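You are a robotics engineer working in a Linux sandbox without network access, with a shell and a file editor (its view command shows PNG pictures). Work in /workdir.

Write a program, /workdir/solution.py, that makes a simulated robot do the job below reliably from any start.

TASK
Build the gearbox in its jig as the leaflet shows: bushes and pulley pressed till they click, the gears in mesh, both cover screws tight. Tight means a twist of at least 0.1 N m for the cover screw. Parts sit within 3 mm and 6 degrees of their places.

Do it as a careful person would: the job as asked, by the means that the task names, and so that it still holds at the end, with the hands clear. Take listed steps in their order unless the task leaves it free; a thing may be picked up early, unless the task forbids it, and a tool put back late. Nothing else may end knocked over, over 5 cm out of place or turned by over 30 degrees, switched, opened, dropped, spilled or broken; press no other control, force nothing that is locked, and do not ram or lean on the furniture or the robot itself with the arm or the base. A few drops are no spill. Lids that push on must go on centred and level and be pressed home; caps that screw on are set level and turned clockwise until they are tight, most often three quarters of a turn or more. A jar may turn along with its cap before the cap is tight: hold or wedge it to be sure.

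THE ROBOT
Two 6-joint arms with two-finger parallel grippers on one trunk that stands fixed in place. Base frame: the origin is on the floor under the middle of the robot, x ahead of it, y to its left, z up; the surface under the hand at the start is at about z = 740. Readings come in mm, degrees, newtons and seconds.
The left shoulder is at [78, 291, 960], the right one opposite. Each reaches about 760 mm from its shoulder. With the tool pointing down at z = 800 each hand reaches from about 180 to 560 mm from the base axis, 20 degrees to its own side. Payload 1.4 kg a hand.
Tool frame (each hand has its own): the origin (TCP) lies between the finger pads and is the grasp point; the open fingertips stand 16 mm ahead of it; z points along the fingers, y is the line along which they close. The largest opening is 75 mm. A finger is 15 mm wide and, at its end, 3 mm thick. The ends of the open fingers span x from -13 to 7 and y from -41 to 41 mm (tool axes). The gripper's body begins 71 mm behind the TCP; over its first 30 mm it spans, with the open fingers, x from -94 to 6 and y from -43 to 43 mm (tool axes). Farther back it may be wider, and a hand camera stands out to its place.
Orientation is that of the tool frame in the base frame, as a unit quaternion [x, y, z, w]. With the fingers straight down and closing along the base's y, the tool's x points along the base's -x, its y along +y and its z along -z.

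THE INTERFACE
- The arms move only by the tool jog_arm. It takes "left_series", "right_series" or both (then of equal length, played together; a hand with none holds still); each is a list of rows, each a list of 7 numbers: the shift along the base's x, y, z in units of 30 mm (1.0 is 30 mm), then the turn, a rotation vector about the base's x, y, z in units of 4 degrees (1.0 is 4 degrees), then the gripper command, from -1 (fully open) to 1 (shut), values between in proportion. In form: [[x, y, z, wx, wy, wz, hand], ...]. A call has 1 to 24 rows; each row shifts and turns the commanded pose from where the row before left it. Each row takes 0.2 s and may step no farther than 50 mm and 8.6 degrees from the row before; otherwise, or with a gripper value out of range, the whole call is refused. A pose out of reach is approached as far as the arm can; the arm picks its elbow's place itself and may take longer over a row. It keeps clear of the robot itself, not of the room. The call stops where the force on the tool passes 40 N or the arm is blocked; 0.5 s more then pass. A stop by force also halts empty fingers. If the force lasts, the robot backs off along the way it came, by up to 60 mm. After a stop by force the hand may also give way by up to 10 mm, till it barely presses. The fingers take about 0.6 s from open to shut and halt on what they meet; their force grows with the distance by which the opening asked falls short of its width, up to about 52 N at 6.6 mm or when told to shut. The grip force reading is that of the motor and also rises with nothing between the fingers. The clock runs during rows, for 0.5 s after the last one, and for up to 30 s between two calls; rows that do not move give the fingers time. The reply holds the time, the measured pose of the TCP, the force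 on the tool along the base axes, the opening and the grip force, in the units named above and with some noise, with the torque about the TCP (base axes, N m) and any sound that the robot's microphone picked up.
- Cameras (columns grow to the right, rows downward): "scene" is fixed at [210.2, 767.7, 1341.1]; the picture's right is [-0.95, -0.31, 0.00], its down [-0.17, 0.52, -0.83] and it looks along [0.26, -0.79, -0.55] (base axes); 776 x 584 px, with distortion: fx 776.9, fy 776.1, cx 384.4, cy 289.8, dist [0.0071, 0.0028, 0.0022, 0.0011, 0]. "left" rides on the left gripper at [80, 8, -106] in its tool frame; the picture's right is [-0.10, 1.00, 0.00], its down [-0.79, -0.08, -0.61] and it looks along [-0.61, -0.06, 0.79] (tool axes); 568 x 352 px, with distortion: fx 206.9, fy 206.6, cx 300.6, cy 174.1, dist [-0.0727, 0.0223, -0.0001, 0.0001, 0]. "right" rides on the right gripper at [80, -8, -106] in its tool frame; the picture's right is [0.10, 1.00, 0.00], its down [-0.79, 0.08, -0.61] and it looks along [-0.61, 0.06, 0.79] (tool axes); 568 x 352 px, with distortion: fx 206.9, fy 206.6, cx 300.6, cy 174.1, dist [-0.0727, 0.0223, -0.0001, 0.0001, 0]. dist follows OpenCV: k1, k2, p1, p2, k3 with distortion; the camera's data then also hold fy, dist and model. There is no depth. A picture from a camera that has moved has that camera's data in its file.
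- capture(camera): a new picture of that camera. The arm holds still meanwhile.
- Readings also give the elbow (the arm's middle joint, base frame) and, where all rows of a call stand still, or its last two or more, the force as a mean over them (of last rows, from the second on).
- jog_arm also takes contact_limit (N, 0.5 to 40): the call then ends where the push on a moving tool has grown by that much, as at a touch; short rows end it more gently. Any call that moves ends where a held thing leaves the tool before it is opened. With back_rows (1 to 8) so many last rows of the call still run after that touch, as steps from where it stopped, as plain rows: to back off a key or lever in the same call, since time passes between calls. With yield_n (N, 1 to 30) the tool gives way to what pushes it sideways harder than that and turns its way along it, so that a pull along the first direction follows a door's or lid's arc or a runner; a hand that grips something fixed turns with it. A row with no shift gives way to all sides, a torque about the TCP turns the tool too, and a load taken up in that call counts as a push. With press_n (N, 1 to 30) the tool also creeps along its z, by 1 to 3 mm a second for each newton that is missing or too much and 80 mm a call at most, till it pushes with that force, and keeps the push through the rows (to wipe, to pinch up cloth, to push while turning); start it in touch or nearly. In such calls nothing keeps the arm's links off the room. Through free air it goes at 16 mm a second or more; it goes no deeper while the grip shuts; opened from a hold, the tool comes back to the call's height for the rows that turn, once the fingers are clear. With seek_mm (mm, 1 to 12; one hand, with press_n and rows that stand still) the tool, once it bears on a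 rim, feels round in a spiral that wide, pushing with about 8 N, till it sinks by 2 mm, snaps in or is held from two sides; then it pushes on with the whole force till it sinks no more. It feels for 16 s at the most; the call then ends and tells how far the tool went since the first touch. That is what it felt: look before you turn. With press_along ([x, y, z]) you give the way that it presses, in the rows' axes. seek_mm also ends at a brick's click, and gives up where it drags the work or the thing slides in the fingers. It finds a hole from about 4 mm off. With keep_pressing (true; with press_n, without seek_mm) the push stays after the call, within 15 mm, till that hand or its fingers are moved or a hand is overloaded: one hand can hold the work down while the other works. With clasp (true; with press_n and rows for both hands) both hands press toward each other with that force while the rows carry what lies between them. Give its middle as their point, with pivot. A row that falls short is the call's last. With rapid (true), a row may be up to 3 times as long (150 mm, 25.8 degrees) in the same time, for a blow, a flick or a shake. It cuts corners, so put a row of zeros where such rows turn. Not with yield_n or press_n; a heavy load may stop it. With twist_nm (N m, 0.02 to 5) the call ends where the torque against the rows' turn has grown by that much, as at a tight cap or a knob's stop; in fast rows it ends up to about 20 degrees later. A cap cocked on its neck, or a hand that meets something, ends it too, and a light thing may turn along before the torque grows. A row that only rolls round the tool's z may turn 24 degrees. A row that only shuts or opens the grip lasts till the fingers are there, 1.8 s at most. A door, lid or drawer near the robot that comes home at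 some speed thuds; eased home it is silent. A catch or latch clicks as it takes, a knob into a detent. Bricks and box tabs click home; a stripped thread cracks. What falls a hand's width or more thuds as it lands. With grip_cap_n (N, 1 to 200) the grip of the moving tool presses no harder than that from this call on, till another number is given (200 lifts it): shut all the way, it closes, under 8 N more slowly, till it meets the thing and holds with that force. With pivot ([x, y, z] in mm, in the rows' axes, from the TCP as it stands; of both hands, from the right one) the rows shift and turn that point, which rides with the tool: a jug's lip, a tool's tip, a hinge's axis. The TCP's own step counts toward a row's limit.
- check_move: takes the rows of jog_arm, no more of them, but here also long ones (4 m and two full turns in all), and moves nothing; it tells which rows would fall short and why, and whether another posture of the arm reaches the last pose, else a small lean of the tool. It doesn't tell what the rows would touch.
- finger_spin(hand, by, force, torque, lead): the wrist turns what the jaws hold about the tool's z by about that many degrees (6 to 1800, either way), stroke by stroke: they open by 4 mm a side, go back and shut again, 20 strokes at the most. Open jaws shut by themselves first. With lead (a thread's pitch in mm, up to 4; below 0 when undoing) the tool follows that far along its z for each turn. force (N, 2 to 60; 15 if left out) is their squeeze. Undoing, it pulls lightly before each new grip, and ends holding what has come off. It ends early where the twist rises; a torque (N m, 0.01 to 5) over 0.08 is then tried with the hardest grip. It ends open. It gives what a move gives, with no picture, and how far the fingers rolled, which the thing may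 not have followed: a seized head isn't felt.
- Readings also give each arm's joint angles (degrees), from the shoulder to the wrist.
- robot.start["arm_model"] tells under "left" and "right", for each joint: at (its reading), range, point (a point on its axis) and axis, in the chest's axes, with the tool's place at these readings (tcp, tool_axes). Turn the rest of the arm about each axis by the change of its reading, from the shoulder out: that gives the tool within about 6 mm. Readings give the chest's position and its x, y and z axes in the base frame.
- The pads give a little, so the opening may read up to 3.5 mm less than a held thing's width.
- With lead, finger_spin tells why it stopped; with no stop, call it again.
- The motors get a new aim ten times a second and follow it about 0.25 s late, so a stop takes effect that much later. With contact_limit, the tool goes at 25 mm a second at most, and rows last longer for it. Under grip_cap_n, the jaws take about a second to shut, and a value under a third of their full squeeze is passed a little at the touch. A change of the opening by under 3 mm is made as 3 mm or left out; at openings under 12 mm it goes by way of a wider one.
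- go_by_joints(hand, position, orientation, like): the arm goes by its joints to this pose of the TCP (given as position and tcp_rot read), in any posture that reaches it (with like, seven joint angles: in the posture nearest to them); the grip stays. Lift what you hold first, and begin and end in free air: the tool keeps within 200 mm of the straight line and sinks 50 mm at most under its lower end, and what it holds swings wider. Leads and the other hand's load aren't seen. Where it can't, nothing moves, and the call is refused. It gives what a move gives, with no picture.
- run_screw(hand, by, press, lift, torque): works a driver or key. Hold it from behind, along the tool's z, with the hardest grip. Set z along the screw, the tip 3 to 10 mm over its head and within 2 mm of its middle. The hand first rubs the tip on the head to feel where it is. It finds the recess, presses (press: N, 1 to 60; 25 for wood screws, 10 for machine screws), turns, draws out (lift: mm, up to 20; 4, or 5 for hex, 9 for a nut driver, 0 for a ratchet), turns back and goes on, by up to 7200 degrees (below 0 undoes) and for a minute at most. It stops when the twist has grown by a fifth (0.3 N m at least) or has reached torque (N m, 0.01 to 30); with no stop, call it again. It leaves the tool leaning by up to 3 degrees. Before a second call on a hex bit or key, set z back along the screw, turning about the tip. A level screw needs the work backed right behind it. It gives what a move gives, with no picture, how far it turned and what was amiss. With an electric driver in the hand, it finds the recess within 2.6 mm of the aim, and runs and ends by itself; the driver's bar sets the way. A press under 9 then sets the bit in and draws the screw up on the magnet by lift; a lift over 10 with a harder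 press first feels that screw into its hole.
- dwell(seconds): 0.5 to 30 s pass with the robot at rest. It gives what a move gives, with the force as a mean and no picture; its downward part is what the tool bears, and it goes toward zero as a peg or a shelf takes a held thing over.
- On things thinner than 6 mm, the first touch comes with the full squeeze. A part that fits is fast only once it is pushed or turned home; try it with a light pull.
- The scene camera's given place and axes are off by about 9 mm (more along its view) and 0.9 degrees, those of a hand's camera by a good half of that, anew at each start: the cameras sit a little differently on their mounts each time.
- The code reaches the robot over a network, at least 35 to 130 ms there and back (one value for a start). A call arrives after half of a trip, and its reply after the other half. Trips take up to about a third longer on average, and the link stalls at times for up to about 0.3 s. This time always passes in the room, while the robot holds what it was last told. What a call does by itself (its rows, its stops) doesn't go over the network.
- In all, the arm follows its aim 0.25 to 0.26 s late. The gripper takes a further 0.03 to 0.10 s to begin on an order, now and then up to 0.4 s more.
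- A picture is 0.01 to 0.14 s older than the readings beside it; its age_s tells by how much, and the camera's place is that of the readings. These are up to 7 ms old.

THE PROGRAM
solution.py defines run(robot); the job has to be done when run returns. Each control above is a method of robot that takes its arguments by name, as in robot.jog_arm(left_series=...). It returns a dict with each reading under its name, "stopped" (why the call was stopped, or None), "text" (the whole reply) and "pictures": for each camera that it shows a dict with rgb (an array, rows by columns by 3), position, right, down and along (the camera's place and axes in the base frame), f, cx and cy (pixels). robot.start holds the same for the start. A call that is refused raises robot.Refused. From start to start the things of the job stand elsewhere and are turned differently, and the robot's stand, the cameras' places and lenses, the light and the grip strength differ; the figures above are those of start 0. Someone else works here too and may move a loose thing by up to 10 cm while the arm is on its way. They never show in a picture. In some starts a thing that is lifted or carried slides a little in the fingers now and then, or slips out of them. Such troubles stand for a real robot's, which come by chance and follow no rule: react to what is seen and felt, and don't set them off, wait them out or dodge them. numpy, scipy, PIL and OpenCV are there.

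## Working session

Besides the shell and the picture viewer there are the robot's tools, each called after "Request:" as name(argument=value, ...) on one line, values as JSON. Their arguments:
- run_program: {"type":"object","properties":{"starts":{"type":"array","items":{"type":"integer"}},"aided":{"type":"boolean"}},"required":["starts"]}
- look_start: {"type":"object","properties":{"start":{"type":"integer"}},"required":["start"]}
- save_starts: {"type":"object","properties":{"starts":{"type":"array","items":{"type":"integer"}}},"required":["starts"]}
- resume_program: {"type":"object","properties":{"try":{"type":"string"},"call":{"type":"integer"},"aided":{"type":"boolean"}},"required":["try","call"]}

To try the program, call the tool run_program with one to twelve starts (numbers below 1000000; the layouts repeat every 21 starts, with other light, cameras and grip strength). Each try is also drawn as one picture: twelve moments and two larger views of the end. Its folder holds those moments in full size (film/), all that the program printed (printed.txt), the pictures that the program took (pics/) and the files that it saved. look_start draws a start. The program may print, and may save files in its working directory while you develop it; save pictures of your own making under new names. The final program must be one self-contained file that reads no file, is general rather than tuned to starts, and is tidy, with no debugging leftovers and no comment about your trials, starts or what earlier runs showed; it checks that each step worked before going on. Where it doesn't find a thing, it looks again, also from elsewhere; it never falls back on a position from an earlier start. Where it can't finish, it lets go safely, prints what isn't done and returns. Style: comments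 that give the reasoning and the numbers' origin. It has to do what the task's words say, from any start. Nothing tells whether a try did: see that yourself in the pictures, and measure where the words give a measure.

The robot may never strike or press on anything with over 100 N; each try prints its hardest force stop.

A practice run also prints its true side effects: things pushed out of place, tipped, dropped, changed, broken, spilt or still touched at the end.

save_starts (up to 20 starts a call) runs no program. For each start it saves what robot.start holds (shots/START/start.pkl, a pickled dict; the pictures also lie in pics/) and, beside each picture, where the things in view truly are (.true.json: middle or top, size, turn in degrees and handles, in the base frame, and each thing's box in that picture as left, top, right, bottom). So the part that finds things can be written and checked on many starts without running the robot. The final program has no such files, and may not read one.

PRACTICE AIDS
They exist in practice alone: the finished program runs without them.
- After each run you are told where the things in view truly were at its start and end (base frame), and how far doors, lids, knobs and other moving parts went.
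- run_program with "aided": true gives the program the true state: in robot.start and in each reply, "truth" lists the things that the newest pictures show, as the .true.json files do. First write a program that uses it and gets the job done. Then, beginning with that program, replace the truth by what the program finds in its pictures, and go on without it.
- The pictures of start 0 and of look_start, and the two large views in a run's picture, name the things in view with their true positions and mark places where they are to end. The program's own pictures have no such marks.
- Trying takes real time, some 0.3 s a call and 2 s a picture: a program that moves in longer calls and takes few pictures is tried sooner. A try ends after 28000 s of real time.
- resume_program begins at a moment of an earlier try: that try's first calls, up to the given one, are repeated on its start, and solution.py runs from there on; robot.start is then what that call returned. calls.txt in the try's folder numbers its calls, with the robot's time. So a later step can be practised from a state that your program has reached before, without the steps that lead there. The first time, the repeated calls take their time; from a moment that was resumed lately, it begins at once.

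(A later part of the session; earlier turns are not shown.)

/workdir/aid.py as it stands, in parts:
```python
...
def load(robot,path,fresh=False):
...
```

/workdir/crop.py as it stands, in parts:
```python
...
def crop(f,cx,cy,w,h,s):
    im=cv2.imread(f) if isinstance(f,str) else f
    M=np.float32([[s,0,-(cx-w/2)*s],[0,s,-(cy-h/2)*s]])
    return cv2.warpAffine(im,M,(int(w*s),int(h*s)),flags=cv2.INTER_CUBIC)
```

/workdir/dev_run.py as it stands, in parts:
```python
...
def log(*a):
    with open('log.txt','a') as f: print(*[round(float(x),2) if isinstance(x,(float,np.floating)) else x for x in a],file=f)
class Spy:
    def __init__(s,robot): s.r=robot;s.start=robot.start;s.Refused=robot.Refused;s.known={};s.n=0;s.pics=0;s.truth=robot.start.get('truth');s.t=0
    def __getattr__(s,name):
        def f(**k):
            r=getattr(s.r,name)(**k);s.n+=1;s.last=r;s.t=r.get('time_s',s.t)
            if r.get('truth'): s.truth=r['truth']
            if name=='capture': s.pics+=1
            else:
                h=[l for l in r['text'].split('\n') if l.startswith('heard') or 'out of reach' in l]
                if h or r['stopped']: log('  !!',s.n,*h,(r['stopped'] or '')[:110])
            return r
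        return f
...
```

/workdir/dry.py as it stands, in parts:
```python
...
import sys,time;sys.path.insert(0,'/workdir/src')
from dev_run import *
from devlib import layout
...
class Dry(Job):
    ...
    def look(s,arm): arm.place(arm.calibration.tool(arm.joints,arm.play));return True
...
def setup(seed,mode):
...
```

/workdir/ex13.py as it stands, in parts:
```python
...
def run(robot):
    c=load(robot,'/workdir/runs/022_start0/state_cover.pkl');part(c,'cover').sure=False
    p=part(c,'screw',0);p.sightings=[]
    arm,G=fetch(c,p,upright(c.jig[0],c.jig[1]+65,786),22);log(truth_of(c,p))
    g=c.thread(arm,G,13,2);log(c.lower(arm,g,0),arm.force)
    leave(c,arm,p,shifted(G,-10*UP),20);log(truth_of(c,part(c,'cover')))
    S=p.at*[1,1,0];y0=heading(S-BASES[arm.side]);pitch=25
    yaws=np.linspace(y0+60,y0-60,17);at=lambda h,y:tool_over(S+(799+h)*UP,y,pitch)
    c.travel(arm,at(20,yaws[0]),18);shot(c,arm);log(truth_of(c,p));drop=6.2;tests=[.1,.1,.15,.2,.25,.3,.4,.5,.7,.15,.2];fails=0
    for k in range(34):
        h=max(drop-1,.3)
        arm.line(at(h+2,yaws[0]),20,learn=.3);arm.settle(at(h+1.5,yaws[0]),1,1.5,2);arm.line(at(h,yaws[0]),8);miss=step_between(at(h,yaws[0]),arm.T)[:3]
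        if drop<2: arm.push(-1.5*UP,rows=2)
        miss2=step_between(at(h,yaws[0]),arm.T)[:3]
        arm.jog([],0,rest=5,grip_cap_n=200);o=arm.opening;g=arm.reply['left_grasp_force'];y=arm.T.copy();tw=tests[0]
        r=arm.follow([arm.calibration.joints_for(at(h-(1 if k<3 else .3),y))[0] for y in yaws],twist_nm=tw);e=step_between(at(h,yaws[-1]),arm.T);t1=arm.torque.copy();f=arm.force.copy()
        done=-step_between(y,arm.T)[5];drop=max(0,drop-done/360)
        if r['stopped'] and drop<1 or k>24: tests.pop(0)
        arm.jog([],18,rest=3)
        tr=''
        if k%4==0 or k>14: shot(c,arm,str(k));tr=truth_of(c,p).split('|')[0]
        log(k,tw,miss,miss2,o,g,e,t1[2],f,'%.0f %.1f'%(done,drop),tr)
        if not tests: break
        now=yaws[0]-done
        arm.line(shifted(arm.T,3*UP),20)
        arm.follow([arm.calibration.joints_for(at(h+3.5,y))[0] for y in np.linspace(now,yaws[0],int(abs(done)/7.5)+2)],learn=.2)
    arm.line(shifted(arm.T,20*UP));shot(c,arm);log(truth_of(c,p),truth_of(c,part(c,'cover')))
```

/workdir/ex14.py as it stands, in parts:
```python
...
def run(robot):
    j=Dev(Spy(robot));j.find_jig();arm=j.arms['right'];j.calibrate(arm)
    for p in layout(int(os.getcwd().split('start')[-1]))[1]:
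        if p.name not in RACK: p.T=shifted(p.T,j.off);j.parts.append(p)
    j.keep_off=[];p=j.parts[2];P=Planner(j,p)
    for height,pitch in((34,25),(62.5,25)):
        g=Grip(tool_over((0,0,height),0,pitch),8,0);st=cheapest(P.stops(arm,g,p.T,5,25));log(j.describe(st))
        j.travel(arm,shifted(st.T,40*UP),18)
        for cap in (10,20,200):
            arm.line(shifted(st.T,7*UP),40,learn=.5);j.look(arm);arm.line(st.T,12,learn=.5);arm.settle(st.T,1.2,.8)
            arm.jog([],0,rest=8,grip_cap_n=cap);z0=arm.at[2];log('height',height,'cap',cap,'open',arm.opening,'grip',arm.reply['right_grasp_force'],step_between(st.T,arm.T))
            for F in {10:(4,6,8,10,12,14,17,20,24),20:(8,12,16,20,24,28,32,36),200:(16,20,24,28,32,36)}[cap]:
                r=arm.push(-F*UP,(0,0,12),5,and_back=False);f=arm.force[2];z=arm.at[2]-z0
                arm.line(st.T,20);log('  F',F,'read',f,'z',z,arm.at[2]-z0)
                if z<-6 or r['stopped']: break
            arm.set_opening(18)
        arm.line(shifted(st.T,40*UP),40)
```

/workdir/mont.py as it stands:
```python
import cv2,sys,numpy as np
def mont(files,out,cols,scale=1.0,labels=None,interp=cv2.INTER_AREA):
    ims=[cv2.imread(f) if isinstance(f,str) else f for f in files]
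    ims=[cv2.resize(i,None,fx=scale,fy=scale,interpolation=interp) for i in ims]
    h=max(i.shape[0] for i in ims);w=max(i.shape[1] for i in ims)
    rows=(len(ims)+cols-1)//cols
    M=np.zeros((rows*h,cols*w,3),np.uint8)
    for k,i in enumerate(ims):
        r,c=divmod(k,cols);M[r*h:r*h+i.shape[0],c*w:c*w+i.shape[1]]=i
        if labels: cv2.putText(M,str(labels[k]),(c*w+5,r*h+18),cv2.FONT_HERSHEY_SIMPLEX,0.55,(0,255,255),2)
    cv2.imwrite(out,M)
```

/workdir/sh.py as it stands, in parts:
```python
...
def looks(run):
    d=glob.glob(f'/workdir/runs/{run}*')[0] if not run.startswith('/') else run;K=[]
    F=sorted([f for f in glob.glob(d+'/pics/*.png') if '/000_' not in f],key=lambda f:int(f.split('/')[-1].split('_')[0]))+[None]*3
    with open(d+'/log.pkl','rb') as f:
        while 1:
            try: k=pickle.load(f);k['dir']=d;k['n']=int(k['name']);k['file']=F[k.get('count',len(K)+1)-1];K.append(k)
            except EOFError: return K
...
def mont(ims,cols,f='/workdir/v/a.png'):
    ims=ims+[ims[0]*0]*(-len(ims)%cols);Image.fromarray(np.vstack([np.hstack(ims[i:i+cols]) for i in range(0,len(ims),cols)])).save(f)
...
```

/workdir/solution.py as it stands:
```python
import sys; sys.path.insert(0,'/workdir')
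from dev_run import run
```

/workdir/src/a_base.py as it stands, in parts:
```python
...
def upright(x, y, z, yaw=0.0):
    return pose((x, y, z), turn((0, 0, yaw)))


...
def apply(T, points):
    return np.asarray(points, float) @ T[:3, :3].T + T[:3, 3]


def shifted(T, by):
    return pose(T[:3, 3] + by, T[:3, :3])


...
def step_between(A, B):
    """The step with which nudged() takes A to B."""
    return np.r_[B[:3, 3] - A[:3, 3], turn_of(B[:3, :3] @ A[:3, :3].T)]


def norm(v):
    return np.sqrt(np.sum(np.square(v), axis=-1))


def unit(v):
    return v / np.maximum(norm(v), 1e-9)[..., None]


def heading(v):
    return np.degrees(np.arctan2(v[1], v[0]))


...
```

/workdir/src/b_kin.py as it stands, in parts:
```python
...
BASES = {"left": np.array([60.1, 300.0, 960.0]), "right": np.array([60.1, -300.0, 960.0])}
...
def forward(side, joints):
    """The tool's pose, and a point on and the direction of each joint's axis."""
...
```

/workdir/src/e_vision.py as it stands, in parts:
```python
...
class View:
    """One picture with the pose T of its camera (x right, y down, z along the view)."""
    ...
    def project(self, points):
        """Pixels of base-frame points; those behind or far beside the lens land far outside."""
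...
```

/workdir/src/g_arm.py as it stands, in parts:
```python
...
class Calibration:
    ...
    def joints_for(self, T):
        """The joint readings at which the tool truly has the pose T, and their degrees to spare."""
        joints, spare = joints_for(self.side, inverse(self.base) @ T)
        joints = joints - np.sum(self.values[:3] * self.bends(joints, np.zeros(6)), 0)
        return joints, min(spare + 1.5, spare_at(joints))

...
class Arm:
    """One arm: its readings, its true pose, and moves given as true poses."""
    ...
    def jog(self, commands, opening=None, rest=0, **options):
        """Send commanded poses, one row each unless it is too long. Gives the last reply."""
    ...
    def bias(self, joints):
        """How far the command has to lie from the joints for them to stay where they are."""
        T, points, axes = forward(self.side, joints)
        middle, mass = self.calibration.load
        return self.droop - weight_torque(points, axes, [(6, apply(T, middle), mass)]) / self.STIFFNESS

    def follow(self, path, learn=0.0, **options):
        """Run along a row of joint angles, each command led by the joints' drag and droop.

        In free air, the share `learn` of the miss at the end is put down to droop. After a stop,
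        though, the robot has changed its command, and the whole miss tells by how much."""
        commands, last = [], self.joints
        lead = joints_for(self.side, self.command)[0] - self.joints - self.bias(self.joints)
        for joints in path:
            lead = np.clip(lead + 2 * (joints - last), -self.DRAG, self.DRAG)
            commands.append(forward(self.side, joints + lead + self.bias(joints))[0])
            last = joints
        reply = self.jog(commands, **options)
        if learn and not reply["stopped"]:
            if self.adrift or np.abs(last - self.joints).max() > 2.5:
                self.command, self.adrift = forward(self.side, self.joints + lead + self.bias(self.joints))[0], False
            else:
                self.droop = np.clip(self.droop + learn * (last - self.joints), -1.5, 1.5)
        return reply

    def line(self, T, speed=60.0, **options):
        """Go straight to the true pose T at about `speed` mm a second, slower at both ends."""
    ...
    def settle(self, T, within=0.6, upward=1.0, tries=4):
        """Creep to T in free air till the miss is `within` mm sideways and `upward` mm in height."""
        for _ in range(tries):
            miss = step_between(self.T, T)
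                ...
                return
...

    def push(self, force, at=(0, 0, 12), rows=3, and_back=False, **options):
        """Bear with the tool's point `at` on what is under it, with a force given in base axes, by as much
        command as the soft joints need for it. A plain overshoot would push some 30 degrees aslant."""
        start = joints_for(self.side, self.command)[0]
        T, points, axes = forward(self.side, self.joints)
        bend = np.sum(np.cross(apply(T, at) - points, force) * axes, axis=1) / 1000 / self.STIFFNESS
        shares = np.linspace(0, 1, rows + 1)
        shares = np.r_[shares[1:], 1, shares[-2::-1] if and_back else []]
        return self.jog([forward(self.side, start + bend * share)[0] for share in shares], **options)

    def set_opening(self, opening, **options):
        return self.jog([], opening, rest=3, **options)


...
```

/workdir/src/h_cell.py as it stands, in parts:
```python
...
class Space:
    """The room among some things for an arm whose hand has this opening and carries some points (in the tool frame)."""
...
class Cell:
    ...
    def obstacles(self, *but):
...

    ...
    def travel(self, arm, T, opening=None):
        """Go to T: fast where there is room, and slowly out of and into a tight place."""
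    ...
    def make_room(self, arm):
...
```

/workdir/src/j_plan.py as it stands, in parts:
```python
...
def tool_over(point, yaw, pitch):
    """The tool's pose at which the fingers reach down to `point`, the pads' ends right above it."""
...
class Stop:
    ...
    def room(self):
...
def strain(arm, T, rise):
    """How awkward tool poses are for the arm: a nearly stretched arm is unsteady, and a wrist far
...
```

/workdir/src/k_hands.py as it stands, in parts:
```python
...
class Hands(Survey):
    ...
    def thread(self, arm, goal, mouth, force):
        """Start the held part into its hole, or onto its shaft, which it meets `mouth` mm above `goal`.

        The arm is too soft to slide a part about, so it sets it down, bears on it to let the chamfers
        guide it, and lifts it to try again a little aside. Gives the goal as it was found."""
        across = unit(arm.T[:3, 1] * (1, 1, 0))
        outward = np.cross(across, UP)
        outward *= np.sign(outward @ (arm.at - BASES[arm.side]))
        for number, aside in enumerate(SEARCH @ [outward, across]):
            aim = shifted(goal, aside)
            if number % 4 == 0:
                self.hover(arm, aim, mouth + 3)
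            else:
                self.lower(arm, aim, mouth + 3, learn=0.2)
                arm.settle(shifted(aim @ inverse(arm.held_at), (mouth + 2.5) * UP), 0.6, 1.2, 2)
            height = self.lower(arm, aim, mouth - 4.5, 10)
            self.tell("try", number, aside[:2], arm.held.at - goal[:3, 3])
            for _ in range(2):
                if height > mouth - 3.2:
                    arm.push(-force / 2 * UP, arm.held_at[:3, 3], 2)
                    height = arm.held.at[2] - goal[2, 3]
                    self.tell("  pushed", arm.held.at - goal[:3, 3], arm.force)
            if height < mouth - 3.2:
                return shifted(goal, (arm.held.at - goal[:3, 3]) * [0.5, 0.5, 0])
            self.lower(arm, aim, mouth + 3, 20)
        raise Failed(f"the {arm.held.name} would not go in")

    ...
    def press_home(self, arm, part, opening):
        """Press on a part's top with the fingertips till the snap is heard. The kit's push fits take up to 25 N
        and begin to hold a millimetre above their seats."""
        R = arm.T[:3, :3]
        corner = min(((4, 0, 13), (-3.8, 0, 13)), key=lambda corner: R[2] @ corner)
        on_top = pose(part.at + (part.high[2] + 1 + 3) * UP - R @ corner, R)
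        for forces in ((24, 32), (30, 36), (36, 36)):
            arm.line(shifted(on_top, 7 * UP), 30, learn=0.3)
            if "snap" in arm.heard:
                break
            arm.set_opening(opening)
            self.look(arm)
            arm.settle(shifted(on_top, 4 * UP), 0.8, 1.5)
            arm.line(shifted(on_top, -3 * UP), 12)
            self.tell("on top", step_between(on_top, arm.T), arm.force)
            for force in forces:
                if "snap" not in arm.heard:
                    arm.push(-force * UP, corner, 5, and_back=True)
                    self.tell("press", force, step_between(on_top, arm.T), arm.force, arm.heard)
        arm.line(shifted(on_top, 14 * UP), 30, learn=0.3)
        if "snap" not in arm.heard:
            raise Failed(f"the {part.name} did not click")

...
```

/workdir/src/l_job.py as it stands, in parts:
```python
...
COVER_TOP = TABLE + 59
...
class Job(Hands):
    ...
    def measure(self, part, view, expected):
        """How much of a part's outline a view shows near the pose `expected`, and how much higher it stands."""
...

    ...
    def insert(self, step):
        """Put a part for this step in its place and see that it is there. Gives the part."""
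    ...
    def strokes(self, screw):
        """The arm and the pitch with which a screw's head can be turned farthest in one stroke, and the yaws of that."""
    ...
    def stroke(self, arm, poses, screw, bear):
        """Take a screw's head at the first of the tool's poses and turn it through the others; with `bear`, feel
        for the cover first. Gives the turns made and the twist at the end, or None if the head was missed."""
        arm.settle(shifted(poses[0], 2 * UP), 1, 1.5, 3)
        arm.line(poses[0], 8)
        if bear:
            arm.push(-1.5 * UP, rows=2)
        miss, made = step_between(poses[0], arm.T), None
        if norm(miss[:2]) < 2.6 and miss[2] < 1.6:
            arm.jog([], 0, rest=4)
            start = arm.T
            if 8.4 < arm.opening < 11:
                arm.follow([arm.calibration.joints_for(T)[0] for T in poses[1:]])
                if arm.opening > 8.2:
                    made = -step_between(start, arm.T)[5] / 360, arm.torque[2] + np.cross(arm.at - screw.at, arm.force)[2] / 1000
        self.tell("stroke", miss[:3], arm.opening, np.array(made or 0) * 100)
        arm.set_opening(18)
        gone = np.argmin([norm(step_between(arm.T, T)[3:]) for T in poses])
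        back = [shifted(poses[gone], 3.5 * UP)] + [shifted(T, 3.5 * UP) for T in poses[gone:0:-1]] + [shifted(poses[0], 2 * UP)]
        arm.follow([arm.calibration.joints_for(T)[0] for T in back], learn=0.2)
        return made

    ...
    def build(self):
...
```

```bash
cd /workdir; cat > jumps.py <<'E'
import sys,re,numpy as np
rows=[]
for s in sys.argv[2:]:
    last=None;st=[];first=None;prev=''
    for l in open(f'runs/{sys.argv[1]}_start{s}/log.txt'):
        if l.startswith('strokes'): pitch=l.split()[3]
        elif l.startswith('====='): last=first=None
        elif l.startswith('  !!'): prev=l.split('hand):')[-1][:25]
        elif l.startswith('stroke '): st.append(re.sub(r' +',' ',l[7:].strip())+' '+prev.strip());prev=''
        elif l.startswith('measure screw') and 'yaw' in l:
            y=float(l.split('yaw')[1].split()[0])
            if last is not None and len(st)==1:
                d=(last-y+180)%360-180
                if first is None and 0<=d<25 and '] 18' not in st[0]: first=last
                if first is not None:
                    beyond=(first-y+180)%360-180
                    if d>=4: print(s,'p',pitch,'jump',d,'beyond',beyond,st[0])
                    m=re.findall(r'\[([^]]*)\]',st[0])
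                    if len(m)>1: rows.append((int(s),d,beyond,float(m[1].split()[1])))
            st=[];last=y
R=np.array(rows)
for s in np.unique(R[:,0]):
    r=R[(R[:,0]==s)&(R[:,1]<4)];print(s,len(r),'twist of no-advance strokes',r[:,3].mean().round(1),r[:,3].std().round(1))
E
python3 jumps.py 031 0 1 3 5 10 14 19
```

```text
0 p 35 jump 7.0 beyond 7.0 [-0.5 -0.2 -0.2] 0.0 0 the held thing left the
0 p 35 jump 10.0 beyond 17.0 [ 0.2 -0.1 0.6] 0.0 0 the held thing left the
0 p 35 jump 12.0 beyond 29.0 [0.1 1.1 0.2] 0.0 0 the held thing left the
0 p 35 jump 8.0 beyond 53.0 [-2.5 -0.2 0.1] 0.0 0 the held thing left the
1 p 40 jump 21.0 beyond 21.0 [0.2 0.7 0.5] 9.2 [24.9 12.3] 
1 p 40 jump 11.0 beyond 33.0 [-0.5 -1. -0.2] 0.0 0 
1 p 40 jump 11.0 beyond 45.0 [-0.4 -1. 0.2] 0.0 0 the held thing left the
1 p 40 jump 10.0 beyond 59.0 [ 0.3 0.4 -0.3] 9.5 [24.9 11.6] 
1 p 35 jump 105.0 beyond 172.0 [-0.5 0.2 0.2] 9.3 [29.1 6. ] 
1 p 35 jump 99.0 beyond 178.0 [-1.5 1. -0.1] 9.3 [29.1 6.4] 
1 p 35 jump 8.0 beyond -174.0 [-0.9 -1. -0.6] 0.0 0 the held thing left the
1 p 35 jump 16.0 beyond -158.0 [-1.2 -0.6 -0.1] 0.0 0 the held thing left the
1 p 35 jump 11.0 beyond -146.0 [-1. 0.9 0.3] 0.0 0 the held thing left the
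1 p 35 jump 16.0 beyond -126.0 [1.2 0.6 0.3] 9.2 [29.1 5.9] 
3 p 25 jump 24.0 beyond -163.0 [-0.4 0.5 0.3] 9.2 [45.7 13.6] 
3 p 25 jump 11.0 beyond -150.0 [0.8 0.3 0.4] 9.0 [45.5 12.4] 
3 p 25 jump 20.0 beyond -129.0 [ 0.6 -0.2 -0. ] 8.7 [45.8 -1.6] 
3 p 30 jump 19.0 beyond 19.0 [-0.8 1.1 -0.2] 0.0 0 the held thing left the
3 p 30 jump 4.0 beyond 23.0 [-1.4 0. 0.1] 0.0 0 the held thing left the
3 p 30 jump 10.0 beyond 33.0 [-1.1 -0.1 0. ] 0.0 0 the held thing left the
3 p 30 jump 11.0 beyond 44.0 [-1.2 0. -0.2] 0.0 0 the held thing left the
3 p 30 jump 6.0 beyond 52.0 [-0.3 -0.5 0. ] 9.0 [33.2 10.3] 
3 p 30 jump 8.0 beyond 59.0 [ 1.1 -1.4 1. ] 8.8 [29.1 10. ] 
3 p 30 jump 4.0 beyond 63.0 [ 0.2 -1.2 -0.7] 9.0 [29. 6.7] 
3 p 30 jump 4.0 beyond 61.0 [ 0.7 0.3 -0.6] 9.0 [29. 7.3] 
5 p 25 jump 45.0 beyond 47.0 [ 1.2 -0.5 0.4] 9.2 [41.5 19.4] 
10 p 35 jump 10.0 beyond 10.0 [-0. 0.9 -0.9] 9.2 [24.7 22.2] 
10 p 35 jump 8.0 beyond 24.0 [-0.1 0.3 0.9] 9.1 [24.9 2.3] 
10 p 35 jump 33.0 beyond 58.0 [-1.3 0.7 -0.1] 9.0 [ 24.9 -11.7] 
14 p 30 jump 121.0 beyond -5.0 [-0.9 0. 0.8] 9.3 [33.3 5.5] 
14 p 30 jump 79.0 beyond -170.0 [-0.1 0.8 0.6] 9.0 [33.5 -8.3] 
14 p 30 jump 6.0 beyond -164.0 [-0.2 0. -0.1] 9.0 [33.3 -1.1] 
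14 p 30 jump 13.0 beyond -151.0 [-0.2 0.7 0.2] 0.0 0 the held thing left the
14 p 30 jump 10.0 beyond -139.0 [ 0.7 -0.1 0.2] 0.0 0 the held thing left the
14 p 30 jump 9.0 beyond -130.0 [-0.7 -0.7 0.2] 0.0 0 the held thing left the
14 p 30 jump 4.0 beyond -118.0 [-1.3 0.4 0.5] 9.0 [33.1 10.5] 
14 p 25 jump 15.0 beyond 15.0 [-0.5 0.2 -0.2] 9.0 [45.6 6.6] 
19 p 25 jump 154.0 beyond 32.0 [ 0. -0.2 1.1] 8.8 [45.7 8.8] 
19 p 25 jump 32.0 beyond 64.0 [-0. 0.2 0.5] 9.0 [45.9 11.3] 
19 p 25 jump 9.0 beyond 75.0 [-0.4 0.7 0.2] 9.0 [45.7 13.9] 
19 p 25 jump 14.0 beyond 89.0 [-0.8 -0.7 -0.3] 9.4 [45.7 12.7] 
19 p 25 jump 4.0 beyond 4.0 [-0. 1.1 0.2] 9.1 [41.5 11.5] 
0.0 22 twist of no-advance strokes 8.3 7.7
1.0 37 twist of no-advance strokes 11.9 5.5
3.0 6 twist of no-advance strokes 9.8 3.1
5.0 11 twist of no-advance strokes 10.1 4.9
10.0 7 twist of no-advance strokes 13.1 5.8
14.0 13 twist of no-advance strokes 8.9 8.8
19.0 9 twist of no-advance strokes 11.0 6.9
```

```bash
cd /workdir; cat sh2.py; cat crop.py; grep -l -i driver shots/*/pics/*.true.json | head -3; python3 - <<'E'
import json,glob
names={}
for f in glob.glob('/workdir/shots/*/pics/*.true.json'):
    for t in json.load(open(f))['things']: names.setdefault(t['name'],t)
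for n,t in names.items(): print(n,{k:v for k,v in t.items() if k not in('name','box')})
E
```

```text
"""sh2.py RUN:call ... [-w W] [-c cols] [-l 0/1]"""
import sys; from sh import *
a=sys.argv[1:];o={'-w':200,'-c':2,'-l':1}
while a[-2:-1] and a[-2] in o: o[a[-2]]=int(a[-1]);a=a[:-2]
ims=[]
for x in a:
    r,n=x.split(':');K=looks(r);k=min(K,key=lambda k:abs(k['n']-int(n)));ims.append(overlay(k,o['-w'],1300/o['-c']/o['-w'],lines=o['-l']))
mont(ims,o['-c'])
import cv2,sys,numpy as np
from mont import mont
def crop(f,cx,cy,w,h,s):
    im=cv2.imread(f) if isinstance(f,str) else f
    M=np.float32([[s,0,-(cx-w/2)*s],[0,s,-(cy-h/2)*s]])
    return cv2.warpAffine(im,M,(int(w*s),int(h*s)),flags=cv2.INTER_CUBIC)
gearbox case {'centre': [338.0, 267.0, 753.0], 'size': [144.0, 59.0, 26.0], 'yaw': -95.0, 'tilt': 0, 'foot_top_z': [740.0, 766.0]}
stepped shaft {'centre': [380.0, -110.0, 774.0], 'size': [8.0, 8.0, 60.0], 'yaw': -90.0, 'tilt': 0, 'foot_top_z': [744.0, 804.0]}
short shaft {'centre': [415.0, -110.0, 767.0], 'size': [8.0, 8.0, 46.0], 'yaw': -90.0, 'tilt': 0, 'foot_top_z': [744.0, 790.0]}
black shaft {'centre': [450.0, -110.0, 777.0], 'size': [8.0, 8.0, 66.0], 'yaw': -90.0, 'tilt': 0, 'foot_top_z': [744.0, 810.0]}
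brass pinion {'centre': [428.0, 127.0, 753.0], 'size': [21.0, 21.0, 26.0], 'yaw': 134.0, 'tilt': 0, 'foot_top_z': [740.0, 766.0]}
cream double gear {'centre': [425.0, -6.0, 753.0], 'size': [48.0, 48.0, 26.0], 'yaw': 172.0, 'tilt': 0, 'foot_top_z': [740.0, 766.0]}
gear spacer {'centre': [450.0, -161.0, 744.0], 'size': [14.0, 13.0, 9.0], 'yaw': -114.0, 'tilt': 0, 'foot_top_z': [740.0, 749.0]}
blue gear {'centre': [338.0, 30.0, 748.0], 'size': [48.0, 48.0, 17.0], 'yaw': 31.0, 'tilt': 0, 'foot_top_z': [740.0, 757.0]}
gearbox cover {'centre': [475.0, 293.0, 751.0], 'size': [144.0, 59.0, 23.0], 'yaw': -162.0, 'tilt': 0, 'foot_top_z': [740.0, 763.0]}
flanged bush {'centre': [533.0, -41.0, 747.0], 'size': [15.0, 14.0, 14.0], 'yaw': -174.0, 'tilt': 0, 'foot_top_z': [740.0, 754.0]}
cover screw {'centre': [336.0, 158.0, 744.0], 'size': [11.0, 11.0, 33.0], 'yaw': 125.0, 'tilt': 84, 'foot_top_z': [736.0, 752.0]}
red pulley {'centre': [603.0, 277.0, 747.0], 'size': [32.0, 32.0, 14.0], 'yaw': -39.0, 'tilt': 0, 'foot_top_z': [740.0, 754.0]}
slide table {'centre': [376.0, -440.0, 761.0], 'size': [76.0, 34.0, 42.0], 'yaw': -90.0, 'tilt': 0, 'foot_top_z': [740.0, 782.0]}
long socket screw {'centre': [434.0, -372.0, 806.0], 'size': [10.0, 10.0, 124.0], 'yaw': -90.0, 'tilt': 2, 'foot_top_z': [744.0, 868.0]}
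guide column {'centre': [435.0, -390.0, 794.0], 'size': [14.0, 13.0, 100.0], 'yaw': -90.0, 'tilt': 0, 'foot_top_z': [744.0, 844.0]}
blue hex key {'centre': [426.0, -322.0, 797.0], 'size': [68.0, 16.0, 106.0], 'yaw': -90.0, 'tilt': 0, 'foot_top_z': [744.0, 850.0]}
```

View /workdir/v/leaf5.png

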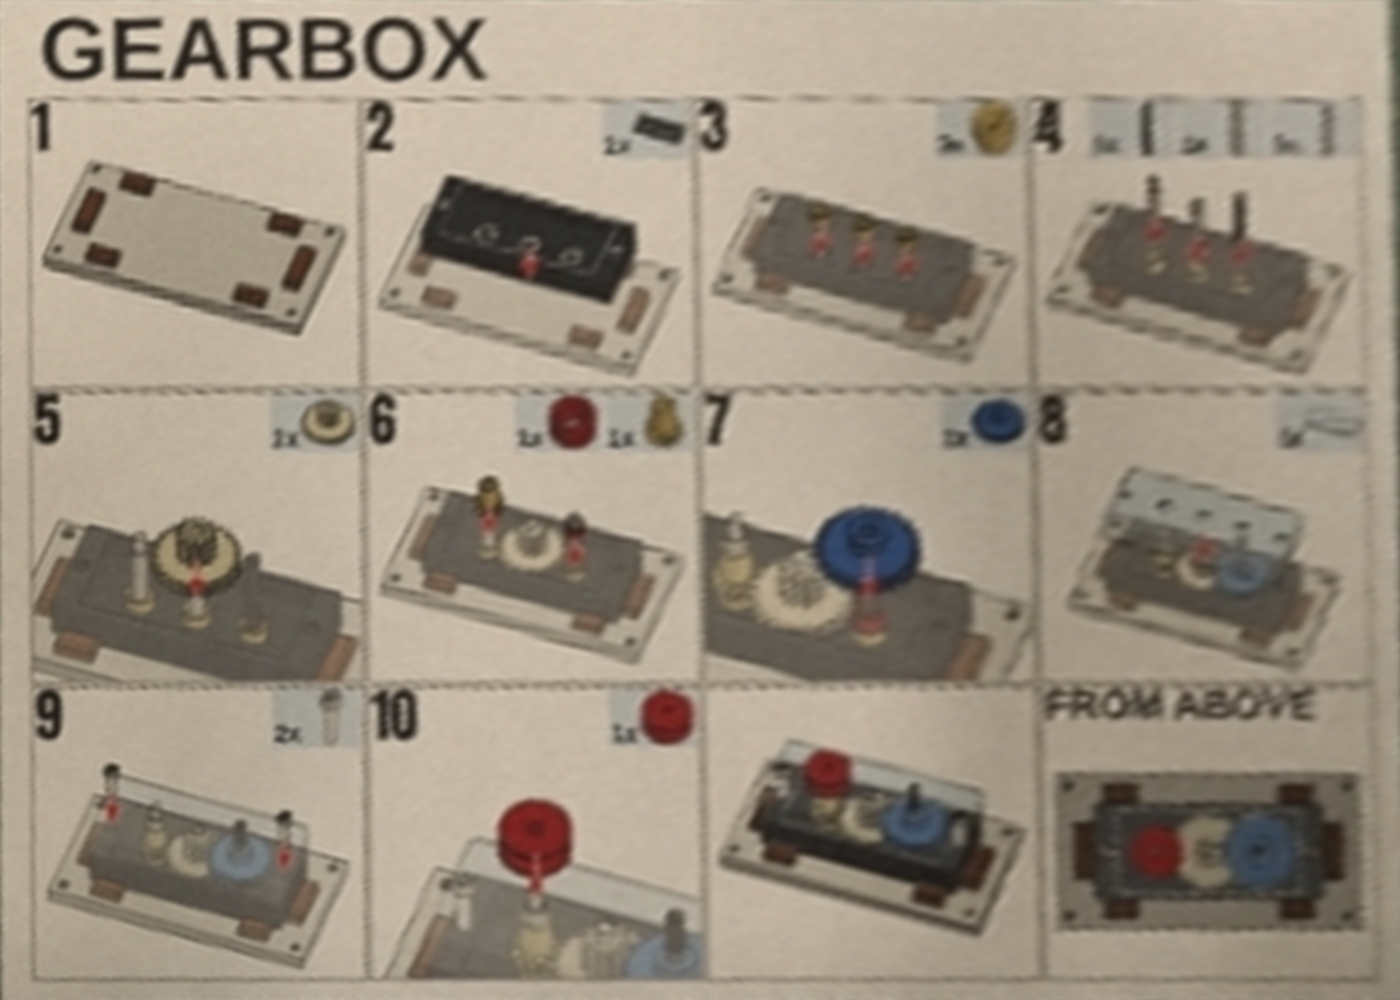

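```bash
cd /workdir; cat sh.py | head -40; cat > near.py <<'E'
"""near.py RUNGLOB x y z(rel jig) W n : closest views of a point"""
import sys,glob; from sh import *
import pickle
pt=np.array(list(map(float,sys.argv[2:5])));W=int(sys.argv[5]);n=int(sys.argv[6]);lo=int(sys.argv[7]) if len(sys.argv)>7 else 0
c=[]
for r in sys.argv[1].split(','):
    for k in looks(r):
        if k['n']<lo: continue
        p=k['jig']+pt;T=k['T'];l=(p-T[:3,3])@T[:3,:3]
        if l[2]>0 and abs(l[0]/l[2])<1.1 and -0.75<l[1]/l[2]<0.35: c.append((norm(l),len(c),k,p))
c.sort(key=lambda a:a[0]);ims=[];used=[]
for d,_,k,p in c:
    if any(norm(k['T'][:3,3]-u)<15 for u in used): continue
    used.append(k['T'][:3,3]);im=cv2.imread(k['file']);v=View(dict(k['pic'],rgb=im[...,::-1]));v.T=k['T'];u=v.project(p)[0]
    from crop import crop
    ims.append(crop(im,u[0],u[1],W,W,420/W));print(k['file'],round(d))
    if len(ims)==n: break
mont(ims,3)
E
python3 near.py 031_start19,031_start5 60 -150 60 150 6
```

```text
"""sh.py RUNDIRPREFIX call,call,.. [w] [lines] [cols] : the looks nearest to these calls, with the model's outline -> v/a.png"""
import sys,glob,pickle; sys.path.insert(0,'/workdir/src')
from l_job import *
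from PIL import Image
def looks(run):
    d=glob.glob(f'/workdir/runs/{run}*')[0] if not run.startswith('/') else run;K=[]
    F=sorted([f for f in glob.glob(d+'/pics/*.png') if '/000_' not in f],key=lambda f:int(f.split('/')[-1].split('_')[0]))+[None]*3
    with open(d+'/log.pkl','rb') as f:
        while 1:
            try: k=pickle.load(f);k['dir']=d;k['n']=int(k['name']);k['file']=F[k.get('count',len(K)+1)-1];K.append(k)
            except EOFError: return K
def mk(k):
    p=dict(k['pic']);p['rgb']=np.array(Image.open(k['file']).convert('RGB'));v=View(p,k['side']);v.T=k['T'].copy()
    v.hands=[Thing('h',hand_solids(k['side'],k['opening'],False),v.T@inverse(k['mount']))];return v
def overlay(k,w=200,s=3.2,centre=None,lines=True,gamma=.65):
    v=mk(k);parts=[Part(n,T) for n,T in k['parts']];fx=list(fixtures(k['jig'][:2]).values())
    c=v.project(apply(v.hands[0].T,(0,0,14)) if centre is None else centre)[0] if w<560 else np.array([284,176])
    h=w*.7 if w<560 else 352;off=c-[w/2,h/2]
    im=cv2.warpAffine((255*(v.rgb/255.)**gamma).astype(np.uint8),np.array([[s,0,(.5-off[0])*s-.5],[0,s,(.5-off[1])*s-.5]]),(int(w*s),int(h*s)),flags=cv2.INTER_CUBIC)
    if lines:
        e=Edges(v,parts+fx[1:4],parts+fx+v.hands,2.5)
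        for p in (e.pixels-off+.5)*s-.5: cv2.circle(im,tuple(np.rint(p*16).astype(int)),14,(0,255,255),-1,16,4)
    cv2.putText(im,k['name'],(5,18),0,.6,(255,255,255),2)
    return im
def mont(ims,cols,f='/workdir/v/a.png'):
    ims=ims+[ims[0]*0]*(-len(ims)%cols);Image.fromarray(np.vstack([np.hstack(ims[i:i+cols]) for i in range(0,len(ims),cols)])).save(f)
if __name__=='__main__':
    K=looks(sys.argv[1]);w=float(sys.argv[3]) if len(sys.argv)>3 else 200;cols=int(sys.argv[5]) if len(sys.argv)>5 else 2
    mont([overlay(min(K,key=lambda k:abs(k['n']-n)),w,1300/cols/w,lines=len(sys.argv)<5 or sys.argv[4]=='1') for n in eval('['+sys.argv[2]+']')],cols)
/workdir/runs/031_start19/pics/062_right.png 144
/workdir/runs/031_start19/pics/085_right.png 147
/workdir/runs/031_start5/pics/064_right.png 149
/workdir/runs/031_start19/pics/365_left.png 161
/workdir/runs/031_start5/pics/149_right.png 166
/workdir/runs/031_start5/pics/434_right.png 168
```

View /workdir/v/a.png

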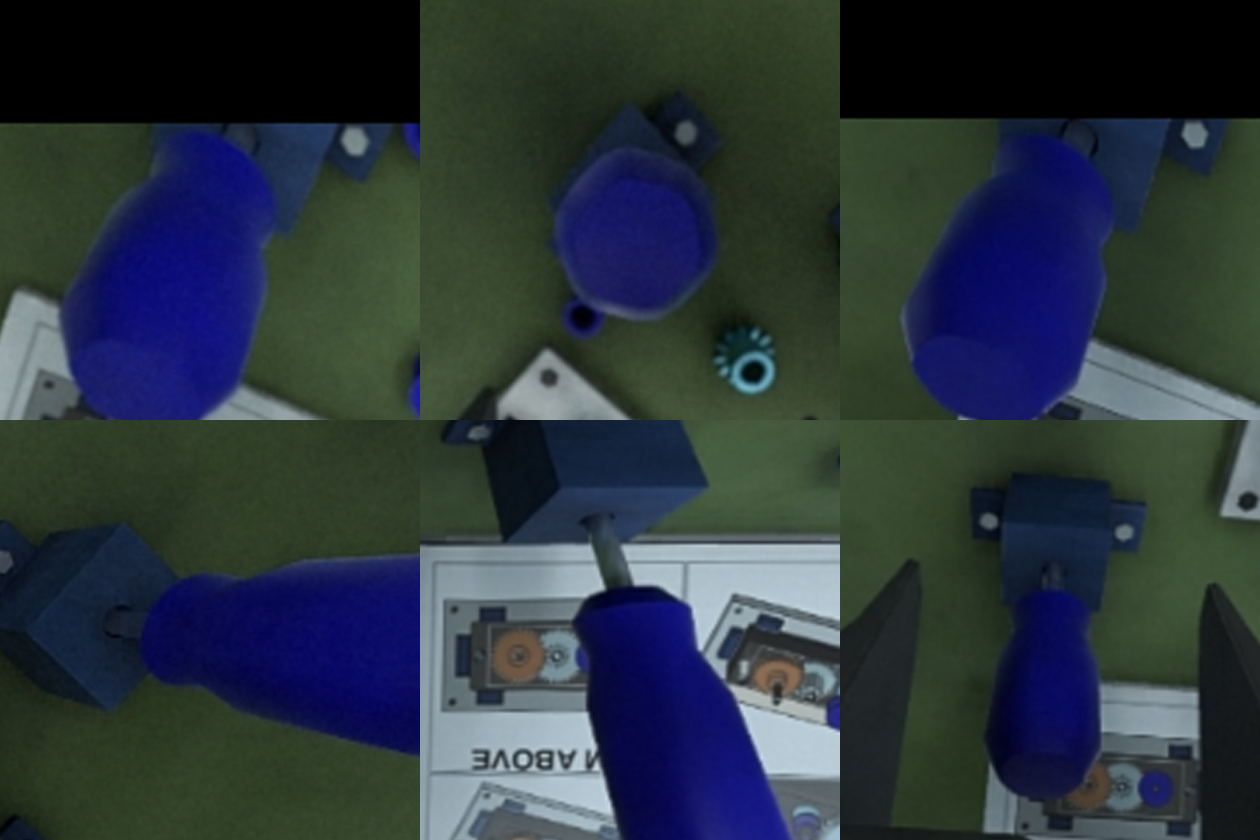

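```bash
cd /workdir; sed -i 's/ims.append(crop(im,/ims.append(crop(im[...,::-1].copy(),/' near.py; python3 near.py 031_start19,031_start5,031_start14,031_start0 0 65 62 44 9 600
```

```text
/workdir/runs/031_start0/pics/2063_left.png 125
/workdir/runs/031_start0/pics/2073_left.png 135
/workdir/runs/031_start14/pics/1008_left.png 136
/workdir/runs/031_start14/pics/1232_left.png 136
/workdir/runs/031_start0/pics/653_left.png 137
/workdir/runs/031_start14/pics/963_right.png 140
/workdir/runs/031_start19/pics/659_left.png 140
/workdir/runs/031_start5/pics/660_left.png 147
/workdir/runs/031_start14/pics/884_right.png 151
```

View /workdir/v/a.png

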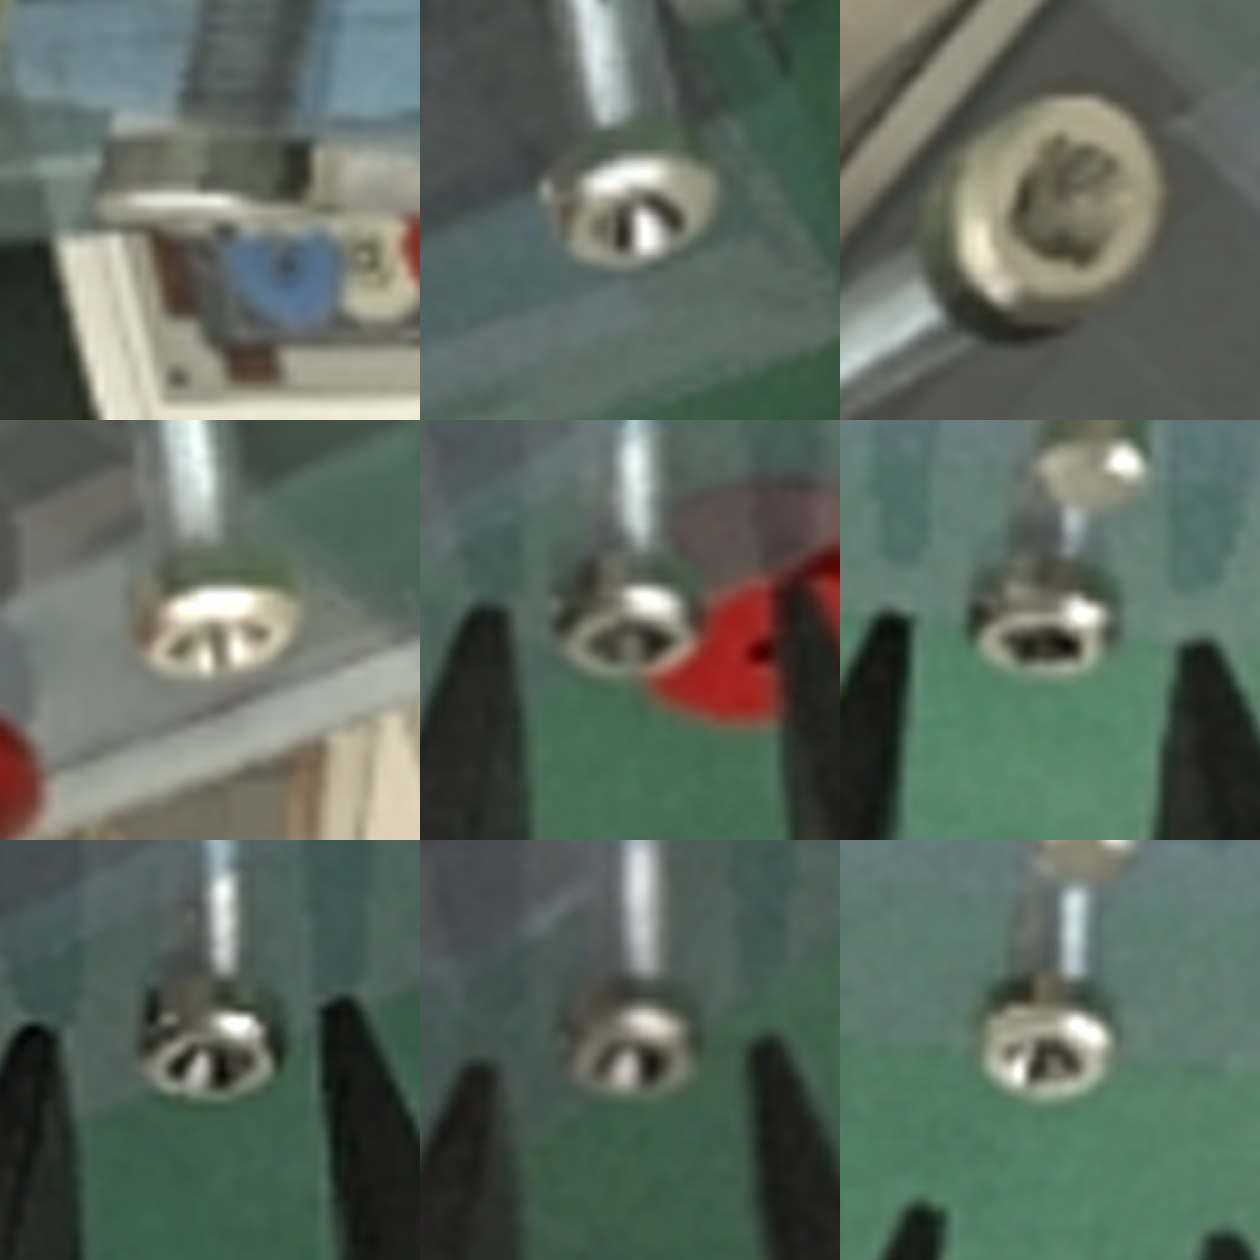

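```bash
cd /workdir; python3 - <<'E'
import re
s=open('src/g_arm.py').read()
s=s.replace('''    def follow(self, path, learn=0.0, **options):
        """Run along a row of joint angles, each command led by the joints' drag and droop.
''','''    def bend(self, joints, force, at=(0, 0, 12)):
        """How far the soft joints' command has to lie from them for the tool's point `at` to bear down with a force.
        A plain overshoot would push some 30 degrees aslant."""
        T, points, axes = forward(self.side, joints)
        return np.sum(np.cross(apply(T, at) - points, -force * UP) * axes, axis=1) / 1000 / self.STIFFNESS

    def follow(self, path, learn=0.0, bearing=0.0, **options):
        """Run along a row of joint angles, each command led by the joints' drag and droop. A tool that is
        `bearing` down with some force keeps doing so.
''')
s=s.replace('''        lead = joints_for(self.side, self.command)[0] - self.joints - self.bias(self.joints)
''','''        lead = joints_for(self.side, self.command)[0] - last - self.bias(last) - self.bend(last, bearing)
''')
s=s.replace('''joints + lead + self.bias(joints))[0])
            last = joints''','''joints + lead + self.bias(joints) + self.bend(joints, bearing))[0])
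            last = joints''')
a=s.index('    def push(');b=s.index('    def set_opening')
s=s[:a]+'''    def push(self, force, at=(0, 0, 12), rows=3, and_back=False):
        """Bear down with the tool's point `at` on what is under it."""
        start, bend = joints_for(self.side, self.command)[0], self.bend(self.joints, force, at)
        shares = np.linspace(0, 1, rows + 1)
        shares = np.r_[shares[1:], 1, shares[-2::-1] if and_back else []]
        return self.jog([forward(self.side, start + bend * share)[0] for share in shares])

'''+s[b:]
open('src/g_arm.py','w').write(s)
s=open('src/k_hands.py').read()
s=s.replace('arm.push(-force / 2 * UP,','arm.push(force / 2,').replace('arm.push(-force * UP,','arm.push(force,')
open('src/k_hands.py','w').write(s)
s=open('src/l_job.py').read()
s=s.replace('arm.push(-1.5 * UP, rows=2)','arm.push(1.5, rows=2)')
open('src/l_job.py','w').write(s)
s=open('dev_run.py').read()
s=s.replace("            if r.get('truth'): s.truth=r['truth']\n","            if r.get('truth'): s.truth=r['truth']\n            if s.t>s.cap: raise TimeoutError\n").replace("class Spy:\n","class Spy:\n    cap=1900\n")
open('dev_run.py','w').write(s)
E
grep -n "push(" src/*.py
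cat > ex16.py <<'E'
from dev_run import *
import l_job
N=int(os.getcwd().split('start')[-1]) if 'start' in os.getcwd() else 0
L=l_job.LEAFLET;L[:]=[L[0],L[11],L[12+(N%21 in(8,17,13,14))]]
class X(Dev):
    def fetch_early(s,step): pass
    def yaw(s,screw):
        ts=[t for t in s.robot.truth or [] if t['name']=='cover screw' and norm(np.array(t['centre'])+s.off-screw.centre)<10]
        return ts[0]['yaw'] if ts else None
    def tighten(self, screw, seat):
        arm, pitch, yaws = self.strokes(screw)
        at = lambda height, yaw: tool_over(np.r_[seat[:2, 3], COVER_TOP + height], yaw, pitch)
        self.make_room(arm);self.travel(arm, at(20, yaws[0]), 18)
        proud,last=6.2,None
        for number in range(40):
            if number % 4 == 0 or proud < 1.3:
                self.measure(screw, self.look(arm), shifted(seat, max(proud, 0) * UP));y=self.yaw(screw)
                if proud<1 and last is not None and y is not None and (last-y)%360<(yaws[0]-yaws[-1])-25: break
                last=y
            height = max(proud - 1, 0.3)
            made = self.stroke(arm, [at(height, yaws[0])] + [at(height - (1 if proud > 5 else 0.3), yaw) for yaw in yaws], screw, proud < 2)
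            if made: proud -= made[0]
            elif proud<1: last=None
        g=np.random.default_rng(N);head=np.r_[seat[:2,3],COVER_TOP];radial=heading(head-BASES[arm.side]);screw.T=seat
        P=lambda h,yaw,p,dx: upright(*head,yaw)@tool_over((dx,0,h),0,p)
        space=Space(arm,18,self.obstacles(screw));ways=[]
        for p in (0,10,20,30,45):
            for y0 in (15,45,-15,75,-45):
                Ts=np.array([P(2,radial+y0-a,p,0) for a in(0,15,30)])
                if strain(arm,Ts,10).max()<4 and min(space.room(shifted(T,UP)) for T in Ts)>1.5: ways.append((p,radial+y0));break
        log('ways',ways);g.shuffle(ways)
        def state():
            d=joints_for(arm.side,arm.command)[0]-arm.joints-arm.bias(arm.joints)
            return dict(d=d,joints=arm.joints.copy(),T=arm.T.copy(),force=arm.force,torque=arm.torque,opening=arm.opening,grip=arm.reply[arm.side+'_grasp_force'],tz=arm.torque[2]+np.cross(arm.at-screw.at,arm.force)[2]/1000)
        t0=self.robot.t;per=380/len(ways)
        for k,(p,y0) in enumerate(ways):
            arm.line(shifted(arm.T,8*UP),30,learn=.3);arm.line(P(10,y0,p,0),60,learn=.3)
            tests=[(dx,F,0) for dx in(-3,-1.5,0,1.5,3) for F in(1.5,5)]+[(0,1.5,14)];tests=[tests[i] for _ in range(3) for i in g.permutation(len(tests))]
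            for dx,F,op in tests:
                if self.robot.t>t0+per*(k+1): break
                self.look(arm);y=self.yaw(screw)
                arm.settle(P(2,y0,p,dx),.8,1.2,3);arm.line(P(0,y0,p,dx),8);arm.push(F,rows=2)
                arm.jog([],op,rest=4);a=state();h=step_between(P(0,y0,p,dx),arm.T)[2]
                arm.follow([arm.calibration.joints_for(P(min(h,.5),y0-t,p,dx))[0] for t in(7.5,15,22.5,30)],bearing=F);b=state()
                arm.set_opening(18)
                arm.follow([arm.calibration.joints_for(P(3,y0-t,p,dx))[0] for t in(30,22.5,15,7.5,0)],learn=.2)
                with open('tests.pkl','ab') as f: pickle.dump(dict(side=arm.side,p=p,y0=y0,dx=dx,F=F,op=op,a=a,b=b,before=y,head=head,A=P(0,y0,p,0),B=P(0,y0-30,p,0)),f)
                if 'crack' in ' '.join(arm.heard): log('CRACK');return
        self.look(arm);log('final yaw',self.yaw(screw))
        arm.line(shifted(arm.T,15*UP),30)
    def leave(s): pass
def run(robot):
    Spy.cap=1000
    j=X(Spy(robot))
    try: j.build()
    except Exception: log(traceback.format_exc());print('EXC')
    log('END calls',j.robot.n,'t',j.robot.t)
E
mkdir -p /tmp/x_start5; cd /tmp/x_start5; cat > t.py <<'E'
import sys;sys.path.insert(0,'/workdir')
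import dry,ex16
from dry import *
Arm.push=lambda *a,**k:0
j=setup(5,'real');j.verbose=0
class Y(Dry):
    tighten=ex16.X.tighten
    yaw=lambda s,p:5.0
j.__class__=Y
o=j.robot.rep
def rep(txt=''):
    r=o(txt);r['left_grasp_force']=r['right_grasp_force']=0;return r
j.robot.rep=rep
j.build();print(j.out,j.robot.t)
E
OMP_NUM_THREADS=1 python3 t.py; cat log.txt; ls -la; cd /workdir;  sed -i 's/from dev_run import/from ex16 import/' solution.py
```

```text
src/g_arm.py:227:    def push(self, force, at=(0, 0, 12), rows=3, and_back=False):
src/k_hands.py:125:                    arm.push(force / 2, arm.held_at[:3, 3], 2)
src/k_hands.py:201:                    arm.push(force, corner, 5, and_back=True)
src/l_job.py:162:            arm.push(1.5, rows=2)
The gearbox is built.
['', 'cas r30^', 'cov l30~^', 'scr r-30!2.9~^~^', '[150]'] 674.7999999999992
ways [(10, np.float64(-14.678814450891572)), (20, np.float64(-14.678814450891572)), (30, np.float64(-14.678814450891572)), (45, np.float64(-14.678814450891572))]
final yaw 5.0
total 92
drwxr-xr-x 2 agent agent  4096 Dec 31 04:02 .
drwxrwxrwt 7 root  root   4096 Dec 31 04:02 ..
-rw-r--r-- 1 agent agent   176 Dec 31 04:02 log.txt
-rw-r--r-- 1 agent agent   357 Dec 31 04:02 t.py
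-rw-r--r-- 1 agent agent 75600 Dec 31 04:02 tests.pkl
```

```bash
cd /workdir; cat > drv.py <<'E'
import sys,glob; from sh import *
c=[]
for r in ['031_start19','031_start5','031_start14','031_start0','031_start8','031_start3']:
    for k in looks(r):
        T=k['T'];ok=True
        for z in(30,125):
            l=(k['jig']+[60,-150,z]-T[:3,3])@T[:3,:3];ok&=l[2]>0 and abs(l[0]/l[2])<1.25 and -0.8<l[1]/l[2]<0.8
        d=k['jig']+[60,-150,75]-T[:3,3]
        if ok: c.append((abs(d[2])/norm(d)+norm(d)/500,len(c),k,d))
c.sort(key=lambda a:a[0]);ims=[];used=[]
for _,_,k,d in c:
    if any(norm(k['T'][:3,3]-u)<40 for u in used): continue
    used.append(k['T'][:3,3]);v=mk(k);side=unit(np.cross(d,UP));S=6
    u,z=np.meshgrid(np.arange(-25,25,1/S),np.arange(135,15,-1/S));P=k['jig']+[60,-150,0]+u[...,None]*side+z[...,None]*UP
    im=cv2.remap(v.rgb,v.project(P.reshape(-1,3)).reshape(*u.shape,2).astype(np.float32),None,cv2.INTER_CUBIC)
    for zz in range(20,135,10): cv2.line(im,(0,(135-zz)*S),(300,(135-zz)*S),(0,255,255) if zz%50==0 else (120,200,200),1);cv2.putText(im,str(zz),(2,(135-zz)*S-2),0,.4,(255,255,0))
    for uu in(-10,0,10): cv2.line(im,((25+uu)*S,0),((25+uu)*S,720),(120,200,200),1)
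    print(k['file'],d.round());ims.append(im)
    if len(ims)==5: break
mont(ims,5)
E
python3 drv.py
```

```text
/workdir/runs/031_start19/pics/342_left.png [ 149. -107.   -1.]
/workdir/runs/031_start0/pics/098_left.png [ 153. -102.    3.]
/workdir/runs/031_start19/pics/368_left.png [   9. -170.    7.]
/workdir/runs/031_start3/pics/169_left.png [  75. -172.   -2.]
/workdir/runs/031_start3/pics/200_left.png [ 155. -111.   -2.]
```

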